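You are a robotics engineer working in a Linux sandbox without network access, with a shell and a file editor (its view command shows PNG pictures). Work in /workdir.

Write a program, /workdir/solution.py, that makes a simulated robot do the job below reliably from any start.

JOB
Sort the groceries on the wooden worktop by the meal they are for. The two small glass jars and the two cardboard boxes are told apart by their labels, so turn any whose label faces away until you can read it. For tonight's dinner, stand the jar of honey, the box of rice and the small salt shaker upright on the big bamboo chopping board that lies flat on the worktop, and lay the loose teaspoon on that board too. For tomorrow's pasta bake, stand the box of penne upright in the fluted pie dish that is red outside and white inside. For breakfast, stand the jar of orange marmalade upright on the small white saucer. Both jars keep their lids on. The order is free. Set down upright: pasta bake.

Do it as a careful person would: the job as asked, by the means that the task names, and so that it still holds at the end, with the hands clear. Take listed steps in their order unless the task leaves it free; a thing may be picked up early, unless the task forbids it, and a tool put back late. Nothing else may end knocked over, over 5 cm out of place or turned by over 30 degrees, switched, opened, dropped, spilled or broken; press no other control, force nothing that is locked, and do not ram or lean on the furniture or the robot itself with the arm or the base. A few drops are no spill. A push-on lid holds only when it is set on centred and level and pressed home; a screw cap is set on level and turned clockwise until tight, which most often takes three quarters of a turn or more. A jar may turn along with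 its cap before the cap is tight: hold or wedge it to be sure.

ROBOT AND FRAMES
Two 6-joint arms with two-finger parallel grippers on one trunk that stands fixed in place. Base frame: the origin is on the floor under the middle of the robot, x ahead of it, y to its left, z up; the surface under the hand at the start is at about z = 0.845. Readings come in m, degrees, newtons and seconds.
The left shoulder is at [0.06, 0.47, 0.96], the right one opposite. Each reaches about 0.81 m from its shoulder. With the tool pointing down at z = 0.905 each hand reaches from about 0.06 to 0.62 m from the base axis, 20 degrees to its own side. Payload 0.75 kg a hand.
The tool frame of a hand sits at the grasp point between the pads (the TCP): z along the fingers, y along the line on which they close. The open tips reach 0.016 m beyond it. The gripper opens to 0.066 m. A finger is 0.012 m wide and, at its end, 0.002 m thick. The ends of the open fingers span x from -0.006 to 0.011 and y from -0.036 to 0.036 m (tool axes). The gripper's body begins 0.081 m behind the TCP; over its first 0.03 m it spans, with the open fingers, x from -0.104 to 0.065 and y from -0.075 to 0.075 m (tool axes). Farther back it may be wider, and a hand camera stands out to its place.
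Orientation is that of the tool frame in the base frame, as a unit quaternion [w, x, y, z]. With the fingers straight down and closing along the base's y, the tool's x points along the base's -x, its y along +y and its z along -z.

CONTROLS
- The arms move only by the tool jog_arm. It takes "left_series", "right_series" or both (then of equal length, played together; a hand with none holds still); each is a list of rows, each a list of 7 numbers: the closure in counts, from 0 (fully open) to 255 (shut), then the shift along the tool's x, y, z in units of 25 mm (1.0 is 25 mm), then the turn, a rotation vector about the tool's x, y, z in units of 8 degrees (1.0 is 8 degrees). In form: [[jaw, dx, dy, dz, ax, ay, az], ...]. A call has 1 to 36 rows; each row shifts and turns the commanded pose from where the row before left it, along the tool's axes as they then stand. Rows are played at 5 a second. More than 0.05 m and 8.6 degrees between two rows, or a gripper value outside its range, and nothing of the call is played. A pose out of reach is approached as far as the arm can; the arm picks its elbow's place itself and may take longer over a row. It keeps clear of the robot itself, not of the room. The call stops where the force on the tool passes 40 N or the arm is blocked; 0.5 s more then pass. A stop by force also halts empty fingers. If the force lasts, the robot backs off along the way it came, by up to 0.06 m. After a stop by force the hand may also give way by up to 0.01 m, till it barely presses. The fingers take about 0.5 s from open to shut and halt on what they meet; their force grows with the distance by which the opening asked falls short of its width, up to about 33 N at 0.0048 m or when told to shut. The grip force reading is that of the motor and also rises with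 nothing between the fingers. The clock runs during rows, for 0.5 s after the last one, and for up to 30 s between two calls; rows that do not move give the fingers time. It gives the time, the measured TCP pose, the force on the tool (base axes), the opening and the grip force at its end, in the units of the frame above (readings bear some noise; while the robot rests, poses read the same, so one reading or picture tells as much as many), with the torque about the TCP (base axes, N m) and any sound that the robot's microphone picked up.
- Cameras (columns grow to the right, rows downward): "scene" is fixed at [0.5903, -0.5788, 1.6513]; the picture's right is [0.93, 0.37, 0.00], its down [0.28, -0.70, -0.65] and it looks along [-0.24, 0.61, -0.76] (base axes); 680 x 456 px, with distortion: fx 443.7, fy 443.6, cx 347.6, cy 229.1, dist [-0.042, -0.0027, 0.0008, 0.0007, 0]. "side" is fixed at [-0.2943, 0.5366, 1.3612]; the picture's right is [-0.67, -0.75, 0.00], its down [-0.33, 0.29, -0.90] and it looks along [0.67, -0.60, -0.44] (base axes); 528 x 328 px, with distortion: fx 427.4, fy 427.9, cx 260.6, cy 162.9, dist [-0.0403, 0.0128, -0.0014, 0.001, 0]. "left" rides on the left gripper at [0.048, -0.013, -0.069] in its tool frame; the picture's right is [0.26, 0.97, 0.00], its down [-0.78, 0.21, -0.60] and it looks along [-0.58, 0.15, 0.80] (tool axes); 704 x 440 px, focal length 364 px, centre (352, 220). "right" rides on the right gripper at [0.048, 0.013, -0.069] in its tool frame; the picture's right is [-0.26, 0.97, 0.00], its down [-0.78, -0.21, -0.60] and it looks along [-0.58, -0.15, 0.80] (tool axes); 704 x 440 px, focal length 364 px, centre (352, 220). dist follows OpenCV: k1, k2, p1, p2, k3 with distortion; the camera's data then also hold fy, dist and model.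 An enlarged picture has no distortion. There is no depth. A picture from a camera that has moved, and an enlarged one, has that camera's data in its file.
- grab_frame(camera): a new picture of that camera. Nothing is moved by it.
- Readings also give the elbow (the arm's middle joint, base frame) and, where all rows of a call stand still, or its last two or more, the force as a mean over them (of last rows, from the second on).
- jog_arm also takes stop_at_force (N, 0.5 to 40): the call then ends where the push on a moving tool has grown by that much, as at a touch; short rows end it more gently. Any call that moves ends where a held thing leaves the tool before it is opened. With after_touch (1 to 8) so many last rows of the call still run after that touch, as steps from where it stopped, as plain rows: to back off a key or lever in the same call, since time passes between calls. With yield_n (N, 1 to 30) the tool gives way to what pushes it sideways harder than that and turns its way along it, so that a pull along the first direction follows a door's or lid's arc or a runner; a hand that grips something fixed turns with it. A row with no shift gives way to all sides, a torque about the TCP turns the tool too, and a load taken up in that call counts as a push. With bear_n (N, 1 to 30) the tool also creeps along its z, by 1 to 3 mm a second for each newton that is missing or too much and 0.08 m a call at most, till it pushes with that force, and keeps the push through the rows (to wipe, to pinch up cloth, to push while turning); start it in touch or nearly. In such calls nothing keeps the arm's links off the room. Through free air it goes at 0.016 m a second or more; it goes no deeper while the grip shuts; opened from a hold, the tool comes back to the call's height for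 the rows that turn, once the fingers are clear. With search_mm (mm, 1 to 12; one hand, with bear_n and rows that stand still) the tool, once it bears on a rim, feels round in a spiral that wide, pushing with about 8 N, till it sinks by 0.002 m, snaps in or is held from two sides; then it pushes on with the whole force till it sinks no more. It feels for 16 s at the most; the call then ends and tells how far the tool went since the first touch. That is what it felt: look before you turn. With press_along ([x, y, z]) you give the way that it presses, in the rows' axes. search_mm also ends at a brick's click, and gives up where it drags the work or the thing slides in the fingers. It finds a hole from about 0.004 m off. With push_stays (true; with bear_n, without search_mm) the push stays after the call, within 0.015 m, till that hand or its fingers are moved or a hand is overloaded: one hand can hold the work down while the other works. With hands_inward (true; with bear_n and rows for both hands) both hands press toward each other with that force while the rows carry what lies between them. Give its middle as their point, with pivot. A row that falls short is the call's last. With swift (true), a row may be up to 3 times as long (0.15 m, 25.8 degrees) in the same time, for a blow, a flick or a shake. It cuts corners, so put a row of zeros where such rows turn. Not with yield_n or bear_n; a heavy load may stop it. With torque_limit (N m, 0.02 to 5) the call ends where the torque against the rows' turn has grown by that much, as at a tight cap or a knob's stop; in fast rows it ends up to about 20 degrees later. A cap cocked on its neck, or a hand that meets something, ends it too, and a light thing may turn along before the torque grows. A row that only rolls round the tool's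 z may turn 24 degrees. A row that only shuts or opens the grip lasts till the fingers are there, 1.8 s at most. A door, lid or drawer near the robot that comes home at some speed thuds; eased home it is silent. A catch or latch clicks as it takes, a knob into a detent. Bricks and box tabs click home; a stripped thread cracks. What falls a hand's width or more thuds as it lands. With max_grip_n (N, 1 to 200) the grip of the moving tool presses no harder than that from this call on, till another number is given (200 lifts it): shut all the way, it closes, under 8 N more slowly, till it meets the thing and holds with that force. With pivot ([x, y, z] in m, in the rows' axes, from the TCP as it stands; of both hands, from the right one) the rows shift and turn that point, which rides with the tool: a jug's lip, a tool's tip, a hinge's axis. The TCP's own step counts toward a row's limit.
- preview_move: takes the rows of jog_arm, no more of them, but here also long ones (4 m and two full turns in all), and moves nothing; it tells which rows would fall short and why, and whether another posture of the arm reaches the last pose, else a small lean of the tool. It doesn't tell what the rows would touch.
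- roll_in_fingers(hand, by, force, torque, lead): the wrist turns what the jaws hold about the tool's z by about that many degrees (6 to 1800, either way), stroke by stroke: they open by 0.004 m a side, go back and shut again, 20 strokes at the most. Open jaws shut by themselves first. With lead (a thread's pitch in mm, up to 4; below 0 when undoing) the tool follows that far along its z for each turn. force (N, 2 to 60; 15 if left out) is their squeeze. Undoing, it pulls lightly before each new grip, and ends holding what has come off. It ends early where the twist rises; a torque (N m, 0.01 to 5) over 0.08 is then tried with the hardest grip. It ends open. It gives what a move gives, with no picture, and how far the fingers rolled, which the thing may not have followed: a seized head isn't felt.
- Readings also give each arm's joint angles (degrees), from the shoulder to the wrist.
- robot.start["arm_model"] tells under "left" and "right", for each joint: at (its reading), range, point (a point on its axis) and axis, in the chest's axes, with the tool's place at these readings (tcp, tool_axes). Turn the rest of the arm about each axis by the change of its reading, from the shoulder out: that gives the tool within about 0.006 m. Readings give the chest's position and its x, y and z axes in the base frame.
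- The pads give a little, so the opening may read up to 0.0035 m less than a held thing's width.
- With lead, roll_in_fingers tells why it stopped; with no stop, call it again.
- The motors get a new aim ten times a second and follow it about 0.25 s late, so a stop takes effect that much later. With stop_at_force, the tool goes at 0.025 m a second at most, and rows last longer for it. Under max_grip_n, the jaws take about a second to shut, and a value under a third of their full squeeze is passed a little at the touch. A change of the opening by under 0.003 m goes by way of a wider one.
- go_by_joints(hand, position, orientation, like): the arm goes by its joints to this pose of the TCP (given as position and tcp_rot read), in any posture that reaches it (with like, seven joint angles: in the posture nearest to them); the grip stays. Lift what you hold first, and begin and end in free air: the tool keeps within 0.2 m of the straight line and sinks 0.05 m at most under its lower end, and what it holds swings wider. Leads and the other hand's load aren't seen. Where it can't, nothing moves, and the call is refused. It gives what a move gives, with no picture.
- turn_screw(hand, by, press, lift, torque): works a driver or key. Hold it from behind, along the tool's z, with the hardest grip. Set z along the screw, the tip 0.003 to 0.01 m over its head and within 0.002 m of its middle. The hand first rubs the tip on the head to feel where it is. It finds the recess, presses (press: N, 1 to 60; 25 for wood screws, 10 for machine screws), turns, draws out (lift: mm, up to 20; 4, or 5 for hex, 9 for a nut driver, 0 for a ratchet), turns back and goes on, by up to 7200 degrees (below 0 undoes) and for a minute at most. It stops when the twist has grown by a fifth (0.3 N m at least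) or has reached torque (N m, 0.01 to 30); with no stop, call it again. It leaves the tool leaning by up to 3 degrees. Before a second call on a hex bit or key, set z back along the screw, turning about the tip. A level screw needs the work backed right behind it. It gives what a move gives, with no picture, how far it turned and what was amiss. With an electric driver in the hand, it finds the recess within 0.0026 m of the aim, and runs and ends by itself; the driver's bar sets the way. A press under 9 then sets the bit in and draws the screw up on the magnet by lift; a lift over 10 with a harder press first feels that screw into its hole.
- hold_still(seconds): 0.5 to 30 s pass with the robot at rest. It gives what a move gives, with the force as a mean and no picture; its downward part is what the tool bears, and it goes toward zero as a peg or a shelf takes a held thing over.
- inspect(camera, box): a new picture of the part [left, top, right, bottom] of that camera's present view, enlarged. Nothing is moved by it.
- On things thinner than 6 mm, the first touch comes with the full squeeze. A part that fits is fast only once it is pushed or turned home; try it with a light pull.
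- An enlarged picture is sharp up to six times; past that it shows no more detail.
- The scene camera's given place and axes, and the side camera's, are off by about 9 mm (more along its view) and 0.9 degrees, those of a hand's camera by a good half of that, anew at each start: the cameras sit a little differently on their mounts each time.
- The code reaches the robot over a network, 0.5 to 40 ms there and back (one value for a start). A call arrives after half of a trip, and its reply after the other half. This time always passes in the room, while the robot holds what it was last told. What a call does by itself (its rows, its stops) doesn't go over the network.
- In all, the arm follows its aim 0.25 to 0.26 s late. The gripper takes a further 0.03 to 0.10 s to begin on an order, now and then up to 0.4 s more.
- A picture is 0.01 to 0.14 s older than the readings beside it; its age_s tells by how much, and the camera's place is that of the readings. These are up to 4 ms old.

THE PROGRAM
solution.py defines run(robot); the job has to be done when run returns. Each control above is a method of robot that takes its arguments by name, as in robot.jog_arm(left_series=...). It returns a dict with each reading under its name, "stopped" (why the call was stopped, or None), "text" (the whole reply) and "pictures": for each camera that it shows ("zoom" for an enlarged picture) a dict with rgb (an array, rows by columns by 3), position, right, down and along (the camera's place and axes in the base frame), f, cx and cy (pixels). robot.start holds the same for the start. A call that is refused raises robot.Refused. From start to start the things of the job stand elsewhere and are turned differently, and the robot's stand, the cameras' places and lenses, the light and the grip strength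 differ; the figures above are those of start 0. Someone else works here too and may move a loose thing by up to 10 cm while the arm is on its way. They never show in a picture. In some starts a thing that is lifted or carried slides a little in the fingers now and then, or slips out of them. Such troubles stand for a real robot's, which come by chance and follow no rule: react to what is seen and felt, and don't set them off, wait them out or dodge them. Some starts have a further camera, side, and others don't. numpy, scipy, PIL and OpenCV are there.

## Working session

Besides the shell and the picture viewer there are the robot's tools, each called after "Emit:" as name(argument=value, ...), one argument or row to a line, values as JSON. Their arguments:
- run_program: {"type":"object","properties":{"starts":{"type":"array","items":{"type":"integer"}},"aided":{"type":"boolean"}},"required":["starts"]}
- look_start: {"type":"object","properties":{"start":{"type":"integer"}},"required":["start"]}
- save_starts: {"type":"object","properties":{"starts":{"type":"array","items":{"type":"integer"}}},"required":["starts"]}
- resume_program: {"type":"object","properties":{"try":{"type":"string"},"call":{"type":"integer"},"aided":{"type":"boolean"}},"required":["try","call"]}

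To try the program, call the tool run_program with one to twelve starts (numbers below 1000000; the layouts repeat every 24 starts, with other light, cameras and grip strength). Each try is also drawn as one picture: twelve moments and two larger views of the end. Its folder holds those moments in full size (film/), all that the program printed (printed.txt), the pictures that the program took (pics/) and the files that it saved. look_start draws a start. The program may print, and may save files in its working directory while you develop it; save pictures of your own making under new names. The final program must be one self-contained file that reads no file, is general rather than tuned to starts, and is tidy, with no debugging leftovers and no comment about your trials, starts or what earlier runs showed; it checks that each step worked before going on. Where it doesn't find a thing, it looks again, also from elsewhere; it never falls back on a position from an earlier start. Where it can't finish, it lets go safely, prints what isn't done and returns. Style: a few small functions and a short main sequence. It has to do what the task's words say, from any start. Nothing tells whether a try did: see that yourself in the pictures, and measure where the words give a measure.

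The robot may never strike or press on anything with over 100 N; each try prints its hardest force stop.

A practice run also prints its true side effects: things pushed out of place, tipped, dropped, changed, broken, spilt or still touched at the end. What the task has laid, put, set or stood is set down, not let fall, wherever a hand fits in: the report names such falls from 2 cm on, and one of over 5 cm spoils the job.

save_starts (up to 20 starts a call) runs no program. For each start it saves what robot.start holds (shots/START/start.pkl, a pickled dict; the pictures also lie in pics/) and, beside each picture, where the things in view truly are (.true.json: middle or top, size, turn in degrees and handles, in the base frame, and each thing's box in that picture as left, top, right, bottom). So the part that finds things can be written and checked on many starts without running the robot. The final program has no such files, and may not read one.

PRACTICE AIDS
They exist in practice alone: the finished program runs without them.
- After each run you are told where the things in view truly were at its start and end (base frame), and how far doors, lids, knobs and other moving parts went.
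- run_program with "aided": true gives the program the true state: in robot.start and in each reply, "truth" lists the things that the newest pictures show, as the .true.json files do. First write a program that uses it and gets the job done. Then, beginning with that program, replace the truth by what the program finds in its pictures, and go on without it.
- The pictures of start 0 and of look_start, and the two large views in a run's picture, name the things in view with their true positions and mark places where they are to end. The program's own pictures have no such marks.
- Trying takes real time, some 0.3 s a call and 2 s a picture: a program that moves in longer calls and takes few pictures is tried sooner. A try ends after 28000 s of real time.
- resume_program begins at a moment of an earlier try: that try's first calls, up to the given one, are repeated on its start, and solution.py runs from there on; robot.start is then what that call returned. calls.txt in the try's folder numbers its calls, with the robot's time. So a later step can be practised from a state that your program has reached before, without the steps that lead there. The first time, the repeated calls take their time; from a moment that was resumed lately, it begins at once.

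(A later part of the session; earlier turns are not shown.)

```bash
cd /workdir; ls . src dev runs; cat src/a_core.py
```

```text
.:
dev
pics
runs
shots
solution.py
src
start0
view

dev:
ba.py
ba2.py
ba_004_start0.pkl
ba_004_start1.pkl
ba_004_start14.pkl
ba_004_start6.pkl
big.py
cols.py
cover.py
errfit.py
fing.py
fing2.py
fric.py
kin.py
montage.py
mount_004_start0.pkl
mount_004_start1.pkl
mount_004_start14.pkl
mount_004_start6.pkl
off.py
sol_004_start0.pkl
sol_004_start1.pkl
sol_004_start14.pkl
sol_004_start6.pkl
t1.py
t2.py
t3.py
t4.py
t5.py
t_survey.py
truth.py
unwrap.py
wrap.py

runs:
003_start0
004_start0
004_start1
004_start14
004_start6
005_start0
006_start0

src:
a_core.py
b_things.py
c_plan.py
"""Sort the groceries on the worktop by the meal they are for.

The hand cameras are calibrated on the fingers and on the grain of the worktop. Things are
found in views from above, measured again from close by, carried low and set down by touch.
"""
import itertools
from dataclasses import dataclass, replace

import cv2
import numpy as np
from scipy import ndimage
from scipy.linalg import block_diag
from scipy.optimize import least_squares
from scipy.spatial.transform import Rotation

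TABLE = 0.845
UP = np.array([0.0, 0.0, 1.0])


class Setback(Exception):
    """A step did not work out; the job goes on after a fresh look."""


# ---------------------------------------------------------------- kinematics

SIDE = {"left": -1, "right": 1}
UPPER_ARM, FOREARM, HAND, ELBOW_SET = 0.30585, 0.3, 0.1997, 11.23
JOINT_MIN = np.array([-120, -70, 28, -150, 8, -171])
JOINT_MAX = np.array([120, 66, 160, 150, 122, 171])


def spin(axis, degrees):
    """Rotation matrices about the x (0), y (1) or z (2) axis."""
    angle = np.radians(degrees)
    rot = np.zeros(np.shape(angle) + (3, 3))
    i, k = (axis + 1) % 3, (axis + 2) % 3
    rot[..., axis, axis] = 1
    rot[..., i, i] = rot[..., k, k] = np.cos(angle)
    rot[..., k, i], rot[..., i, k] = np.sin(angle), -np.sin(angle)
    return rot


def tool_axes(heading, lean):
    """Fingers closing level and leaning from straight down toward heading, camera on top."""
    return spin(2, np.add(heading, 180)) @ spin(1, np.add(lean, 180))


def wrap(degrees, period=360):
    return (degrees + period / 2) % period - period / 2


def bearing(vector):
    return np.degrees(np.arctan2(vector[..., 1], vector[..., 0]))


def shoulder(hand):
    return np.array([0.06, -0.47 * SIDE[hand], 0.96])


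def forward(hand, joints):
    """TCP position and tool axes for six joint angles."""
    waist, lift, elbow, roll, bend, twist = np.moveaxis(joints, -1, 0)
    base = spin(2, SIDE[hand] * waist)
    upper, fore = base @ spin(1, lift + ELBOW_SET), base @ spin(1, lift + elbow)
    rot = fore @ spin(2, SIDE[hand] * roll) @ spin(1, bend) @ spin(2, SIDE[hand] * twist)
    return shoulder(hand) + (UPPER_ARM * upper + FOREARM * fore + HAND * rot)[..., 2], rot


def inverse(hand, pos, rot):
    """Joint angles for TCP poses, NaN where the arm is too short."""
    wrist = pos - HAND * rot[..., 2] - shoulder(hand)
    span = np.linalg.norm(wrist, axis=-1)
    with np.errstate(invalid="ignore"):
        slope, near, far = np.degrees(np.arccos([
            wrist[..., 2] / span,
            (span**2 + UPPER_ARM**2 - FOREARM**2) / (2 * span * UPPER_ARM),
            (span**2 + FOREARM**2 - UPPER_ARM**2) / (2 * span * FOREARM)]))
    rest = spin(1, -slope - far) @ spin(2, -bearing(wrist)) @ rot
    return np.stack([
        SIDE[hand] * bearing(wrist), slope - near - ELBOW_SET, near + far + ELBOW_SET,
        SIDE[hand] * bearing(rest[..., 2]), np.degrees(np.arccos(rest[..., 2, 2].clip(-1, 1))),
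        SIDE[hand] * bearing(rest[..., 2, :] * [-1, 1, 1])], -1)


def reachable(joints):
    return ((joints > JOINT_MIN) & (joints < JOINT_MAX)).all(-1)


def straight(start, end, step, turn_step):
    """Poses along the straight line between two poses, both ends included."""
    turn = Rotation.from_matrix(end[1] @ start[1].T).as_rotvec(degrees=True)
    count = max(np.linalg.norm(end[0] - start[0]) / step, np.linalg.norm(turn) / turn_step)
    share = np.linspace(0, 1, int(count) + 2)[:, None]
    return (start[0] + share * (end[0] - start[0]),
            Rotation.from_rotvec(share * turn, degrees=True).as_matrix() @ start[1])


# ---------------------------------------------------------------- pictures

OPENING = 0.0662
# Outline of an open finger as its camera sees it (tool axes): back, tip and inner edge.
FINGER_EDGES = np.array([[[16.06, 48.84, -20], [9.85, 36.26, 10]],
                         [[8, 32.56, 13.83], [1, 32.56, 13.83]],
                         [[-1.94, 32.93, 10], [-16.13, 36.79, -30]]]) / 1000
FINGER_SHAPE = np.array([[22.3, 61.4, -50], [9.6, 34.6, 13.9], [9.6, 32.5, 13.9],
                         [-0.6, 32.5, 13.9], [-30.3, 40.7, -70], [-10, 80, -70]]) / 1000
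JOINT_OFFSET = np.array([0.7, 0.7, 0.7, 3.0, 3.0, 3.0])
JOINT_PLAY = np.array([0.15, 0.15, 0.2, 0.6, 0.6, 0.6])


def ramp(value, zero, one):
    return np.clip((value - zero) / (one - zero), 0, 1)


def colour_classes(rgb):
    """How much each pixel looks like each kind of surface, from 0 to 1."""
    smooth = cv2.GaussianBlur(rgb.astype(np.float32) / 255, (0, 0), 0.7)
    hue, sat, val = cv2.split(cv2.cvtColor(smooth, cv2.COLOR_RGB2HSV))
    yellow = (smooth[..., 1] - smooth[..., 2]) / (smooth[..., 0] + 0.01)
    gold = np.maximum(ramp(yellow, 0.42, 0.52), ramp(hue, 35, 41) * ramp(sat, 0.3, 0.45))
    gold *= ramp(hue, 62, 54) * ramp(val, 0.25, 0.4)
    grey = ramp(sat, 0.46, 0.26) * ramp(val, 0.1, 0.2)
    ink = ramp(sat, 0.2, 0.35) * ramp(val, 0.1, 0.16)
    green = ink * ramp(hue, 60, 75) * ramp(hue, 140, 125)
    teal = ink * ramp(hue, 135, 150) * ramp(hue, 215, 200)
    white = ramp(sat, 0.42, 0.26) * ramp(val, 0.3, 0.5)
    wood = ramp(abs(hue - 30), 10, 6) * ramp(abs(sat - 0.6), 0.26, 0.18) * ramp(val, 0.25, 0.35)
    orange = ramp(hue, 14, 18) * ramp(hue, 28, 25) * ramp(sat, 0.7, 0.8) * ramp(val, 0.45, 0.55)
    red = ramp(abs(wrap(hue - 3)), 16, 12) * ramp(sat, 0.35, 0.5)
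    return {"gold": gold, "grey": grey, "white": white, "green": green, "teal": teal,
            "card": np.minimum(white + green + teal, 1), "dark": ramp(val, 0.6, 0.35),
            "wood": wood, "bright": 2 * val, "orange": orange, "red": red}


class View:
    """A hand camera's picture, placed by the joint readings plus their estimated errors."""

    def __init__(self, arm, picture):
        self.arm, self.rgb = arm, picture["rgb"]
        self.joints, self.width = arm.joints, arm.width
        self.focal, self.centre = picture["f"], np.array([picture["cx"], picture["cy"]]) - 0.5
        self.place(arm.errors)
        self.classes = colour_classes(self.rgb)
        self.clear = self.beside_fingers()
        self.rays, self.descriptors = self.grain_features()

    def place(self, errors):
        self.errors = errors
        self.tcp, self.tool = forward(self.arm.name, self.joints + errors)
        self.pos, self.rot = self.tcp + self.tool @ self.arm.eye[0], self.tool @ self.arm.eye[1]

    def project(self, points):
        local = (points - self.pos) @ self.rot
        return self.centre + self.focal * local[..., :2] / np.maximum(local[..., 2:], 1e-3)

    def beside_fingers(self):
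        mask = np.ones(self.rgb.shape[:2], np.float32)
        for side in (1, -1):
            finger = (FINGER_SHAPE - [0, (OPENING - self.width) / 2, 0]) * [1, side, 1]
            cv2.fillPoly(mask, [self.project(self.tcp + finger @ self.tool.T).astype(np.int32)], 0)
        return cv2.erode(mask, np.ones((9, 9)), borderValue=0)

    def grain_features(self):
        """Features of the wood grain, found in the picture as laid flat on the worktop."""
        plane = grid(0.001, TABLE, (0.15, 0.9), (-0.65, 0.65))
        pixels = self.project(plane)
        wood = cv2.blur(self.classes["wood"] * self.clear, (9, 9)) > 0.8
        grey = cv2.cvtColor(self.rgb, cv2.COLOR_RGB2GRAY)
        grey = cv2.GaussianBlur(grey, (0, 0), 0.0003 * self.focal / (self.pos[2] - TABLE))
        points, descriptors = cv2.SIFT_create(2500, 3, 0.01, 20).detectAndCompute(
            sample(grey, pixels), sample(wood.astype(np.uint8), pixels))
        spots = np.array([[p.pt[1] - 0.25, p.pt[0] - 0.25, 0] for p in points]).reshape(-1, 3)
        return (plane[0, 0] + 0.001 * spots - self.pos) @ self.rot, descriptors

    def grain_places(self):
        """Where the features lie on the worktop, and how far away: x, y and range."""
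        rays = self.rays @ self.rot.T
        rays *= (TABLE - self.pos[2]) / rays[:, 2:]
        return np.c_[self.pos[:2] + rays[:, :2], np.linalg.norm(rays, axis=1)]


def grid(step, z, xs, ys):
    return np.stack(np.meshgrid(np.arange(*xs, step), np.arange(*ys, step), z, indexing="ij"),
                    -1)[:, :, 0]


def sample(image, pixels):
    return cv2.remap(image, np.clip(pixels, -9, 9999).astype(np.float32), None, cv2.INTER_LINEAR)


def eye_from_fingers(pictures, eye):
    """The camera's true place on the hand, from the outline of the open fingers."""
    red = np.percentile([p["rgb"][..., 0] for p in pictures], 75, axis=0)
    labels, _ = ndimage.label(red > 110)
    room = labels == np.bincount(labels[labels > 0]).argmax()
    distance = np.where(room, ndimage.distance_transform_edt(room) - 0.5,
                        0.5 - ndimage.distance_transform_edt(~room))
    points = np.linspace(FINGER_EDGES[:, 0], FINGER_EDGES[:, 1], 30).reshape(-1, 3)
    points = np.vstack([points, points * [1, -1, 1]])
    focal, centre = pictures[0]["f"], [pictures[0]["cy"] - 0.5, pictures[0]["cx"] - 0.5]

    def moved(change):
        return eye[0] + change[:3], Rotation.from_rotvec(change[3:]).as_matrix() @ eye[1]

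    def misfit(change, stiffness):
        pos, rot = moved(change)
        local = (points - pos) @ rot
        pixels = centre + focal * local[:, 1::-1] / local[:, 2:]
        off = ndimage.map_coordinates(distance, pixels.T, order=1, mode="nearest")
        return np.r_[off, change[3:] * stiffness]

    rough = least_squares(misfit, np.zeros(6), x_scale=0.01, args=(1e4,))
    return moved(least_squares(misfit, rough.x, x_scale=0.01, loss="soft_l1", args=(100,)).x)


def match_grain(one, other, gate):
    """Indices of the grain features that two views share."""
    if min(len(one.rays), len(other.rays)) >= 12:
        found = cv2.BFMatcher().knnMatch(one.descriptors, other.descriptors, 2)
        pairs = np.array([(a.queryIdx, a.trainIdx) for a, b in found
                          if a.distance < 0.85 * b.distance], int).reshape(-1, 2)
        here, there = one.grain_places()[pairs[:, 0], :2], other.grain_places()[pairs[:, 1], :2]
        near = np.linalg.norm(here - there, axis=1) < gate
        if near.sum() >= 12:
            _, agree = cv2.findHomography(1000 * here[near], 1000 * there[near], cv2.RANSAC, 1.5)
            if agree is not None and agree.sum() >= 12:
                return pairs[near][agree.ravel() > 0].T
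    return np.zeros((2, 0), int)


def grain_slopes(view):
    """How a view's features move on the worktop for each degree of joint error."""
    errors, places, slopes = view.errors, view.grain_places(), []
    for nudge in 0.01 * np.eye(6):
        view.place(errors + nudge)
        slopes.append((view.grain_places() - places) / 0.01)
    view.place(errors)
    return np.stack(slopes, -1)


def register(views, anchors, spread, gate):
    """Adjust the views' joint errors till their wood grain agrees, also with the anchors'."""
    every = views + anchors
    links = [(i, k, *match_grain(every[i], every[k], gate))
             for i in range(len(views)) for k in range(i + 1, len(every))]
    prior, first, size = np.linalg.inv(spread), np.ravel([v.errors for v in views]), len(spread)
    change = np.zeros(size)
    for tolerance in np.geomspace(gate / 2, 0.0005, 12):
        places, slopes = [v.grain_places() for v in every], [grain_slopes(v) for v in views]
        slopes += [np.zeros((len(v.rays), 3, 6)) for v in anchors]
        normal, pull = np.zeros((6 * len(every),) * 2), np.zeros(6 * len(every))
        for i, k, mine, theirs in links:
            ranges = places[i][mine, 2:] + places[k][theirs, 2:]
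            gap = (places[i][mine, :2] - places[k][theirs, :2]) / ranges
            slope = np.concatenate([slopes[i][mine], slopes[k][theirs] * [[-1], [-1], [1]]], -1)
            slope = (slope[:, :2] - gap[..., None] * slope[:, 2:]) / ranges[..., None]
            weight = 2e6 / (1 + (gap**2).sum(1) / tolerance**2) / (1 + len(mine) / 20)
            index = np.r_[6 * i:6 * i + 6, 6 * k:6 * k + 6]
            normal[np.ix_(index, index)] += np.einsum("n,nij,nik->jk", weight, slope, slope)
            pull[index] -= np.einsum("n,nij,ni->j", weight, slope, gap)
        change += np.linalg.solve(normal[:size, :size] + prior, pull[:size] - prior @ change)
        for view, errors in zip(views, (first + change).reshape(-1, 6)):
            view.place(errors)
    return sum(len(link[2]) for link in links)


# ---------------------------------------------------------------- arms

SAG = np.array([0, 2.3, 1.0, 1.2, 1.2, 0])       # degrees for each m of lever
LOAD_SAG = np.array([0, 2.1, 2.4, 8, 8, 0])      # the same for each kg held
FRICTION = np.array([0.2, 0.5, 0.33, 0.22, 0.22, 0.25])  # degrees by which a joint trails its aim
SHUT = 255


class Arm:
    """One arm, moved in true poses: joint errors, sag and friction are allowed for."""

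    def __init__(self, robot, name):
        self.robot, self.name = robot, name
        self.errors, self.drift, self.lead = np.zeros((3, 6))
        self.jaw, self.load = 0, 0.0
        self.read(robot.start)
        self.aim = pos, rot = forward(name, self.joints)
        camera = robot.start["pictures"][name]
        axes = Rotation.from_matrix(np.transpose([camera[k] for k in ("right", "down", "along")]))
        self.eye = rot.T @ (camera["position"] - pos), rot.T @ axes.as_matrix()

    def read(self, reply):
        rot = Rotation.from_quat(np.roll(reply[f"{self.name}_tcp_rot"], -1)).as_matrix()
        coarse = np.delete(reply[f"{self.name}_joint angles"], 2)
        fine = inverse(self.name, np.array(reply[f"{self.name}_position"]), rot)
        self.joints = fine if abs(fine - coarse).max() < 1 else coarse
        self.width = reply[f"{self.name}_gripper_width"]
        self.force = np.array(reply.get(f"{self.name}_mean force", reply[f"{self.name}_ft_force"]))

    def pose(self):
        return forward(self.name, self.joints + self.errors)

    def sag(self, joints):
        nudged = forward(self.name, joints[..., None, :] + np.eye(7, 6))[0][..., 2]
        return (SAG + self.load * LOAD_SAG) * np.degrees(nudged[..., 6:] - nudged[..., :6])

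    def swing(self, joints):
        """Go to a posture by the joints; only for free air."""
        joints = np.clip(joints - self.errors - self.sag(joints), JOINT_MIN - 1, JOINT_MAX + 1)
        aim = forward(self.name, joints)
        reply = self.robot.go_by_joints(
            hand=self.name, position=aim[0].tolist(), like=np.insert(joints, 2, 0).tolist(),
            orientation=np.roll(Rotation.from_matrix(aim[1]).as_quat(), 1).tolist())
        self.drift, self.lead = np.zeros((2, 6))
        self.finish(reply, aim)

    def finish(self, reply, aim):
        self.read(reply)
        halted = reply["stopped"] or "out of reach" in reply["text"]
        self.aim = forward(self.name, self.joints) if halted else aim
        return not halted

    def play(self, joints, **options):
        """Aim at these joint angles in turn, five a second. False if that was cut short."""
        for first in range(0, len(joints), 36):
            rows, aim = [], self.aim
            for pos, rot in zip(*forward(self.name, joints[first:first + 36])):
                turn = Rotation.from_matrix(aim[1].T @ rot).as_rotvec(degrees=True)
                rows.append([self.jaw, *((pos - aim[0]) @ aim[1] / 0.025).tolist(),
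                             *(turn / 8).tolist()])
                aim = pos, rot
            if not self.finish(self.robot.jog_arm(**{f"{self.name}_series": rows}, **options), aim):
                return False
        return True

    def follow(self, path, relax=True, **options):
        """Track joint angles, leading each joint by its friction, and end with them at ease."""
        joints = path - self.errors
        if np.isnan(joints).any() or abs(np.diff(joints, axis=0)).max() > 90:
            raise Setback(f"the {self.name} arm cannot reach along its way")
        sag = self.sag(joints)
        easy = joints - sag - self.drift
        lead, aims = self.lead, []
        for move, rest, weight in zip(np.diff(joints, axis=0), easy[1:], abs(sag[1:])):
            lead = np.clip(lead + move / 0.1, -1, 1)
            aims.append(rest + lead * (FRICTION + 0.45 * weight))
        self.lead = np.zeros(6) if relax else lead
        done = self.play(np.array(aims + [aims[-1], easy[-1]] * relax), **options)
        if done and relax:
            self.drift = np.clip(self.drift + 0.6 * (self.joints - joints[-1]), -1, 1)
        return done

    def move(self, pos, rot, step=0.02, **options):
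        return self.follow(inverse(self.name, *straight(self.pose(), (pos, rot), step, 5)), **options)

    def grip(self, jaw, **options):
        self.jaw = jaw
        rows = [[jaw, 0, 0, 0, 0, 0, 0]] * 3
        self.read(self.robot.jog_arm(**{f"{self.name}_series": rows}, **options))

    def picture(self):
        self.read(self.robot.hold_still(seconds=0.5))
        return self.robot.grab_frame(camera=self.name)["pictures"][self.name]


# Poses of the left hand as x, y, z, heading and lean; those of the right are mirrored.
LOW_LOOKOUTS = [(0.17, 0.06, 1.14, 165, 0), (0.5, 0.33, 1.15, 75, 0), (0.17, 0.3, 1.14, 160, 0)]
LOOKOUTS = [(0.29, 0.13, 1.33, -25, 55), (0.35, 0.31, 1.35, 10, 45), (0.39, 0.24, 1.35, -15, 50),
            (0.44, 0.36, 1.33, -40, 50), (0.38, 0.38, 1.33, -65, 55), (0.34, 0.45, 1.31, -40, 55)]
REST = LOOKOUTS[-1]


def posture(hand, x, y, z, heading, lean):
    return inverse(hand, np.array([x, -SIDE[hand] * y, z]), tool_axes(-SIDE[hand] * heading, lean))
```

```bash
cd /workdir; cat src/b_things.py src/c_plan.py
```

```text
# ---------------------------------------------------------------- things

def rings(*profile):
    """Points of a round body from (radius, height) pairs."""
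    round_ = spin(2, np.arange(0, 360, 6))[..., 0]
    return np.vstack([radius * round_ + height * UP for radius, height in profile])


def slab(length, width, *heights):
    return np.array(list(itertools.product((-length / 2, length / 2), (-width / 2, width / 2),
                                           heights)))


@dataclass(eq=False)
class Thing:
    name: str
    form: str
    size: tuple
    parts: list             # convex parts as (colour class, points)
    ink: str = None         # the colour class that tells it from its like
    floor: float = 0.0      # height at which things stand on it
    pos: np.ndarray = None  # middle of its foot
    yaw: float = 0.0
    match: float = 0.0

    @property
    def round(self):
        return self.size[0] == self.size[1]

    def placed(self, points):
        return self.pos + points @ spin(2, self.yaw).T

    def hull(self):
        length, width, height = self.size
        if self.round:
            return rings((width / 2, 0), (width / 2, height))
        return slab(length, width, 0, height)

    def beyond_rim(self, points):
        """Level distance from its footprint, negative inside."""
        local = abs((points - self.pos) @ spin(2, self.yaw))[..., :2]
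        if self.round:
            return np.linalg.norm(local, axis=-1) - self.size[0] / 2
        over = local - np.array(self.size[:2]) / 2
        return np.linalg.norm(over.clip(0), axis=-1) + over.max(-1).clip(max=0)

    def distance(self, points):
        beside, above = self.beyond_rim(points), points[..., 2] - self.pos[2] - self.size[2]
        return np.hypot(beside.clip(0), above.clip(0)) + np.maximum(beside, above).clip(max=0)


def carton(name, length, width, height, mouth, ink):
    parts = [("dark", slab(*mouth, height + 0.001)),
             ("card", slab(length - 0.003, width - 0.003, 0.002, height - 0.02))]
    return Thing(name, "box", (length, width, height), parts, ink)


def jar(name, width, height, lid, ink):
    parts = [("gold", rings((lid / 2, height - 0.014), (lid / 2, height - 0.0015)))]
    return Thing(name, "jar", (width, width, height), parts, ink)


SPOON_BOWL = rings((1, 0.01)) * [0.0225, 0.0145, 1] + [0.0475, 0, 0]
SPOON_HANDLE = np.array([[-0.07, -0.005, 0.003], [-0.07, 0.005, 0.003],
                         [0.025, -0.0025, 0.012], [0.025, 0.0025, 0.012]])
# Tall things come first, as they hide the others.
KINDS = [
    carton("penne", 0.122, 0.056, 0.19, (0.105, 0.04), "green"),
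    carton("rice", 0.115, 0.048, 0.17, (0.103, 0.034), "teal"),
    jar("marmalade", 0.072, 0.106, 0.061, "orange"),
    jar("honey", 0.07, 0.099, 0.0598, "red"),
    Thing("pie dish", "base", (0.253, 0.253, 0.045), [("white", rings((0.126, 0.045)))], "red", 0.008),
    Thing("saucer", "base", (0.149, 0.149, 0.02), [("white", rings((0.075, 0.02)))], floor=0.008),
    Thing("salt", "shaker", (0.042, 0.042, 0.088),
          [("grey", rings((0.0155, 0.077), (0.013, 0.084), (0.004, 0.088))),
           ("grey", rings((0.0195, 0.008), (0.0165, 0.05)))]),
    Thing("board", "base", (0.36, 0.238, 0.018), [("bright", slab(0.36, 0.238, 0.018))], floor=0.018),
    Thing("teaspoon", "spoon", (0.14, 0.029, 0.014), [("grey", SPOON_BOWL), ("grey", SPOON_HANDLE)]),
]


def floor_height(points, things):
    """Height of what a thing would stand on at these places."""
    height = np.full(points.shape[:-1], TABLE)
    for base in things:
        if base.floor:
            height = np.where(base.beyond_rim(points) < 0, TABLE + base.floor, height)
    return height


def silhouette(thing, view):
    mask = np.zeros(view.clear.shape, np.float32)
    pixels = view.project(thing.placed(thing.hull())).clip(-9999, 9999).astype(np.int32)
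    return cv2.fillConvexPoly(mask, cv2.convexHull(pixels), 1)


def outline(thing, points, view):
    """Points along a part's outline in a view, with their outward directions in the picture."""
    corners = thing.placed(points)
    corners = corners[cv2.convexHull(view.project(corners).astype(np.float32),
                                     returnPoints=False).ravel()]
    corners = np.vstack([corners, corners[:1]])
    run_up = np.r_[0, np.linalg.norm(np.diff(corners, axis=0), axis=1).cumsum()]
    at = (np.arange(80) + 0.5) / 80 * run_up[-1]
    along = np.diff(view.project(corners), axis=0)[np.searchsorted(run_up, at) - 1]
    outward = along[:, ::-1] * [1, -1] / np.linalg.norm(along, axis=1, keepdims=True)
    return np.transpose([np.interp(at, run_up, c) for c in corners.T]), outward


def edge_evidence(thing, view, clear, reach):
    """For outline points: the edge strength at 41 offsets, and the offset for a change of pose."""
    for colour, points in thing.parts:
        spots, outward = outline(thing, points, view)
        pixels = view.project(spots)
        stride = np.maximum(reach / 12 * view.focal / np.linalg.norm(spots - view.pos, axis=1), 0.5)
        line = pixels[:, None] + np.arange(-25, 26)[:, None] * (stride[:, None] * outward)[:, None]
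        seen = sample(clear, line)[:, 18:33].min(1) > 0.9
        strength = ndimage.correlate1d(sample(view.classes[colour], line),
                                       [0.2] * 5 + [0] + [-0.2] * 5)
        strength *= ndimage.minimum_filter1d(sample(clear, line), 11)
        motions = [*np.eye(3), np.radians(np.cross(UP, spots - thing.pos))]
        shifts = [((view.project(spots + 1e-4 * m) - pixels) * outward).sum(1) / 1e-4 / stride
                  for m in motions]
        yield strength[seen, 5:-5].clip(0), np.transpose(shifts)[seen]


def fit(thing, views, masks=None, reach=0.01, free_height=False):
    """Shift and turn a thing till its outline lies on the edges in the views."""
    masks = masks or [view.clear for view in views]
    for span in (reach, reach / 2, reach / 5, reach / 15):
        found = [e for v, m in zip(views, masks) for e in edge_evidence(thing, v, m, span)]
        strength, shifts = (np.vstack(column) for column in zip(*found))
        if len(strength) < 15:
            return replace(thing, match=0.0)
        steps = np.linspace(-span, span, 9)
        turns = [0] if thing.round else np.degrees(steps / (thing.size[0] / 2))
        changes = np.array(list(itertools.product(steps, steps, steps if free_height else [0], turns)))
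        offsets = changes @ shifts.T + 20
        rows = np.broadcast_to(np.arange(len(strength)), offsets.shape)
        scores = sample(strength, np.stack([offsets, rows], -1)).mean(1)
        best = changes[scores.argmax()]
        thing = replace(thing, pos=thing.pos + best[:3], yaw=thing.yaw + best[3], match=scores.max())
    return thing


CELL = 0.0025


def stencils(kind, yaw):
    """For each part, a filter that weighs its footprint against a band around it."""
    half = int(np.hypot(*kind.size[:2]) / 2 / CELL) + 7
    for _, points in kind.parts:
        cells = (points @ spin(2, yaw).T)[:, 1::-1] / CELL + half
        inside = cv2.fillConvexPoly(np.zeros((2 * half + 1,) * 2, np.float32),
                                    cv2.convexHull(cells.round().astype(np.int32)), 1)
        band = cv2.dilate(inside, cv2.getStructuringElement(cv2.MORPH_ELLIPSE, (11, 11))) - inside
        yield inside / inside.sum() - band / band.sum()


def candidates(kind, views, masks, bases):
    """The few places where the views agree best with a kind of thing."""
    cells = grid(CELL, TABLE, (0.13, 0.95), (-0.58, 0.62))
    cells[..., 2] = floor_height(cells, bases)
    layers = []
    for colour, points in kind.parts:
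        pixels = [view.project(cells + points[:, 2].mean() * UP) for view in views]
        votes = sum(sample(v.classes[colour] * m, p) for v, m, p in zip(views, masks, pixels))
        layers.append(votes / (sum(sample(m, p) for m, p in zip(masks, pixels)) + 0.3))
    yaws = [0] if kind.round else range(0, 360 if kind.form == "spoon" else 180, 6)
    scores = np.array([np.min([cv2.filter2D(layer, -1, stencil) for layer, stencil
                               in zip(layers, stencils(kind, yaw))], 0) for yaw in yaws])
    best = scores.max(0)
    peaks = np.argwhere(best == ndimage.maximum_filter(best, 21))
    for i, k in peaks[np.argsort(-best[tuple(peaks.T)])[:4]]:
        yield replace(kind, pos=cells[i, k], yaw=yaws[scores[:, i, k].argmax()], match=best[i, k])


def ink_share(thing, views):
    masks = [silhouette(thing, view) * view.clear for view in views]
    inked = sum((view.classes[thing.ink] * mask).sum() for view, mask in zip(views, masks))
    return inked / (sum(mask.sum() for mask in masks) + 1)


# ---------------------------------------------------------------- planning

PAD = np.array([0.004, 0, 0.008])  # middle of the pads, in tool axes


@dataclass
class Grip:
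    spot: tuple    # where the pads take hold, from the middle of the thing's foot
    hover: float   # height over that spot from which the hand comes down
    leans: tuple
    width: tuple   # least and greatest opening with the thing in hand
    mass: float
    opening: float = OPENING


GRIPS = {
    "penne": Grip((0, 0, 0.152), 0.06, (40, 50, 58, 66), (0.042, 0.062), 0.3),
    "rice": Grip((0, 0, 0.135), 0.06, (20, 30, 40, 50, 58), (0.035, 0.054), 0.3),
    "marmalade": Grip((0, 0, 0.098), 0.025, (0, 15, 30, 40), (0.054, 0.064), 0.4),
    "honey": Grip((0, 0, 0.091), 0.025, (0, 15, 30, 40, 50), (0.053, 0.063), 0.4),
    "salt": Grip((0, 0, 0.06), 0.045, (0, 15, 30, 40, 50), (0.028, 0.045), 0.1),
    "teaspoon": Grip((0, 0, 0.009), 0.035, (0, 15, 30), (0.0005, 0.015), 0.02, 0.035),
}


def hand_points(opening):
    """Points on the fingers, the rails, both camera mounts and the wrist, in tool axes."""
    def block(*ranges):
        return list(itertools.product(*(np.linspace(*r) for r in ranges)))

    fingers = [(0.004 + x * (0.007 + 0.3 * back), y * (opening / 2 + 0.003 + 0.42 * back),
                0.016 - back) for back, x, y in block((0, 0.09, 5), (-1, 1, 2), (-1, 1, 2))]
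    return np.array(fingers + block((-0.025, 0.025, 2), (-0.075, 0.075, 5), (-0.115, -0.081, 2))
                    + block((0.07, 0.07, 1), (-0.03, 0.03, 2), (-0.1, -0.06, 2))
                    + block((-0.114, -0.065, 2), (-0.026, 0.026, 2), (-0.15, -0.09, 2))
                    + block((-0.04, 0.04, 2), (-0.035, 0.035, 2), (-0.23, -0.15, 2)))


def clearance(hand, joints, obstacles, opening=OPENING):
    """Least distance from the hand and the forearm to the obstacles, for each posture."""
    pos, rot = forward(hand, joints)
    elbow = shoulder(hand) + UPPER_ARM * (spin(2, SIDE[hand] * joints[..., 0])
                                          @ spin(1, joints[..., 1] + ELBOW_SET))[..., 2]
    forearm = np.linspace(pos - HAND * rot[..., 2], elbow, 6, axis=-2)
    points = pos[..., None, :] + hand_points(opening) @ np.swapaxes(rot, -1, -2)
    gaps = [points[..., 20:, 2].min(-1) - TABLE - 0.02]
    for thing in obstacles:
        gaps += [thing.distance(points).min(-1), thing.distance(forearm).min(-1) - 0.04]
    return np.where(reachable(joints), np.min(gaps, 0), -1)


def crowding(gap):
    """Cost of passing something at this distance."""
    return np.where(gap < 0.004, np.inf, 10 * ramp(gap, 0.035, 0) ** 2)


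@dataclass
class Hold:
    """A way of holding a thing. Its stations are x, y, z of the thing's foot and a heading."""
    hand: str
    thing: Thing
    heading: float
    lean: float

    @property
    def grip(self):
        return GRIPS[self.thing.name]

    @property
    def start(self):
        return np.r_[self.thing.pos, self.heading]

    def turned(self, stations):
        return spin(2, self.thing.yaw + stations[..., 3] - self.heading)

    def pose(self, stations, rise=0.0):
        rot = tool_axes(stations[..., 3], self.lean)
        return stations[..., :3] + self.turned(stations) @ self.grip.spot + rise * UP - rot @ PAD, rot

    def joints(self, stations, rise=0.0):
        return inverse(self.hand, *self.pose(stations, rise))

    def foot(self, stations):
        """Points around the thing's foot."""
        length, width, _ = self.thing.size
        rim = (rings((width / 2, 0))[::5] if self.thing.round else
               np.vstack([slab(part * length, width, 0) for part in (1, 0.6, 0.2)]))
        return stations[..., None, :3] + rim @ np.swapaxes(self.turned(stations), -1, -2)

    def gap(self, stations, obstacles):
        """Least distance from the hand and the thing to the obstacles."""
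        foot = self.foot(stations)
        return np.min([clearance(self.hand, self.joints(stations), obstacles, self.grip.opening)]
                      + [other.distance(foot).min(-1) + 0.006 for other in obstacles], 0)

    def cost(self, stations, obstacles):
        """Cost of taking or leaving the thing at each station."""
        joints, hover = self.joints(stations), self.joints(stations, self.grip.hover + 0.01)
        gap = np.minimum(self.gap(stations, obstacles), clearance(self.hand, hover, obstacles))
        gap[abs(hover - joints).max(-1) > 40] = -1
        wrist_ahead = -tool_axes(stations[..., 3], self.lean)[..., 0, 2]
        return np.nan_to_num(
            crowding(gap) + 20 * ramp(wrist_ahead, 0.1, 0.6) + ramp(hover[..., 2], 50, 28)
            + ramp(joints[..., 4], 30, 8) + ramp(abs(joints[..., 5]), 155, 171), nan=np.inf)


def route(hold, goal, obstacles):
    """The lowest clear way for a held thing to the goal station, and its cost."""
    start = hold.start
    across = spin(2, bearing(goal - start))[:, 1]
    best = np.inf, None
    for lift, detour, unwind in itertools.product((0.02, 0.035, 0.06, 0.09, 0.13, 0.21),
                                                  (0, -0.05, 0.05, -0.1, 0.1, -0.16, 0.16),
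                                                  (0, -360, 360)):
        end = goal + [0, 0, 0, unwind]
        cost = 40 * lift + 5 * abs(detour) + abs(end[3] - start[3]) / 200
        if cost > best[0] or abs(end[3] - start[3]) > 300:
            continue
        corners = np.array([start, start, (start + end) / 2 + np.r_[detour * across, 0], end, end])
        corners[:, 2] = start[2] + 0.02, *[max(start[2], end[2]) + lift] * 3, end[2] + 0.02
        stations = np.vstack([np.linspace(a, b, 2 + int(max(np.linalg.norm((b - a)[:3]) / 0.015,
                                                            abs(b - a)[3] / 5)))[1:]
                              for a, b in zip(corners, corners[1:])])
        joints = hold.joints(np.vstack([start, stations]))
        if reachable(joints).all() and abs(np.diff(joints, axis=0)).max() < 20:
            cost += crowding(hold.gap(stations, obstacles).min())
            best = min(best, (cost, stations), key=lambda option: option[0])
    return best


def plan(thing, goals, things, base=None):
    """The best hold and route that bring a thing to one of the stations that goals(hold) offers."""
    others = [t for t in things if t.name != thing.name]
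    around = [t for t in others if not (t.floor and t.beyond_rim(thing.pos) < 0)]
    beside_goal = [t for t in others if t is not base]
    headings = (np.arange(0, 360, 15.0) if thing.round else
                thing.yaw + np.array([0, 180, -6, 6, 174, 186]))
    skew = 0 if thing.round else abs(wrap(headings - thing.yaw, 180)) / 2
    options = []
    for hand, lean in itertools.product(SIDE, GRIPS[thing.name].leans):
        holds = [Hold(hand, thing, wrap(heading), lean) for heading in headings]
        takes = skew + np.array([hold.cost(hold.start[None], around)[0] for hold in holds])
        for i in np.argsort(takes)[:12]:
            if takes[i] < 100:
                stations, costs = goals(holds[i])
                twist = holds[i].joints(stations)[:, 5] - holds[i].joints(holds[i].start)[5]
                costs = costs + holds[i].cost(stations, beside_goal) + takes[i] + lean / 40
                ranks = np.argsort(costs + 10 * ramp(abs(twist), 90, 300) ** 2 + abs(twist) / 300)
                options += [(costs[k], holds[i], stations[k]) for k in ranks[:3] if costs[k] < 100]
    best = np.inf, None, None
    for cost, hold, goal in sorted(options, key=lambda option: option[0])[:60]:
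        if cost + 1 < best[0]:
            extra, stations = route(hold, goal, others)
            best = min(best, (cost + extra, hold, stations), key=lambda option: option[0])
    return best


def spread_out(places, headings):
    return np.array([[*place, heading] for place in places for heading in headings])


# Where each thing would best stand on the board: ahead of its middle and to the left of it.
BOARD_SPOTS = {"rice": (0.02, 0.045), "honey": (-0.06, -0.05), "salt": (-0.135, -0.04),
               "teaspoon": (-0.085, 0.035)}
BOARD_CORNERS = slab(0.294, 0.176, 0)  # its hanging hole is in one of these


def onto(base):
    """Goals on a base: the middle of a round one, or any place that is well on the board."""
    headings = np.arange(-180, 180, 15)

    def middle(hold):
        return spread_out([base.pos + base.floor * UP], headings), 0

    def on_board(hold):
        board = replace(base, yaw=wrap(base.yaw, 180))
        liked = np.r_[BOARD_SPOTS[hold.thing.name], base.floor]
        shifts = grid(0.025, 0, (-0.15, 0.101), (-0.125, 0.126)).reshape(-1, 3)
        stations = spread_out(board.placed(liked + shifts), headings)
        foot = hold.foot(stations)
        margin = -base.beyond_rim(foot).max(-1)
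        corner = np.linalg.norm((foot[:, :, None] - base.placed(BOARD_CORNERS))[..., :2], axis=-1)
        keep = (margin > 0.014) & (corner.min((1, 2)) > 0.03) & reachable(hold.joints(stations))
        astray = np.linalg.norm(stations[:, :3] - board.placed(liked), axis=1)
        return stations[keep], (30 * astray + 2 * ramp(margin, 0.025, 0.014))[keep]

    return middle if base.round else on_board
```

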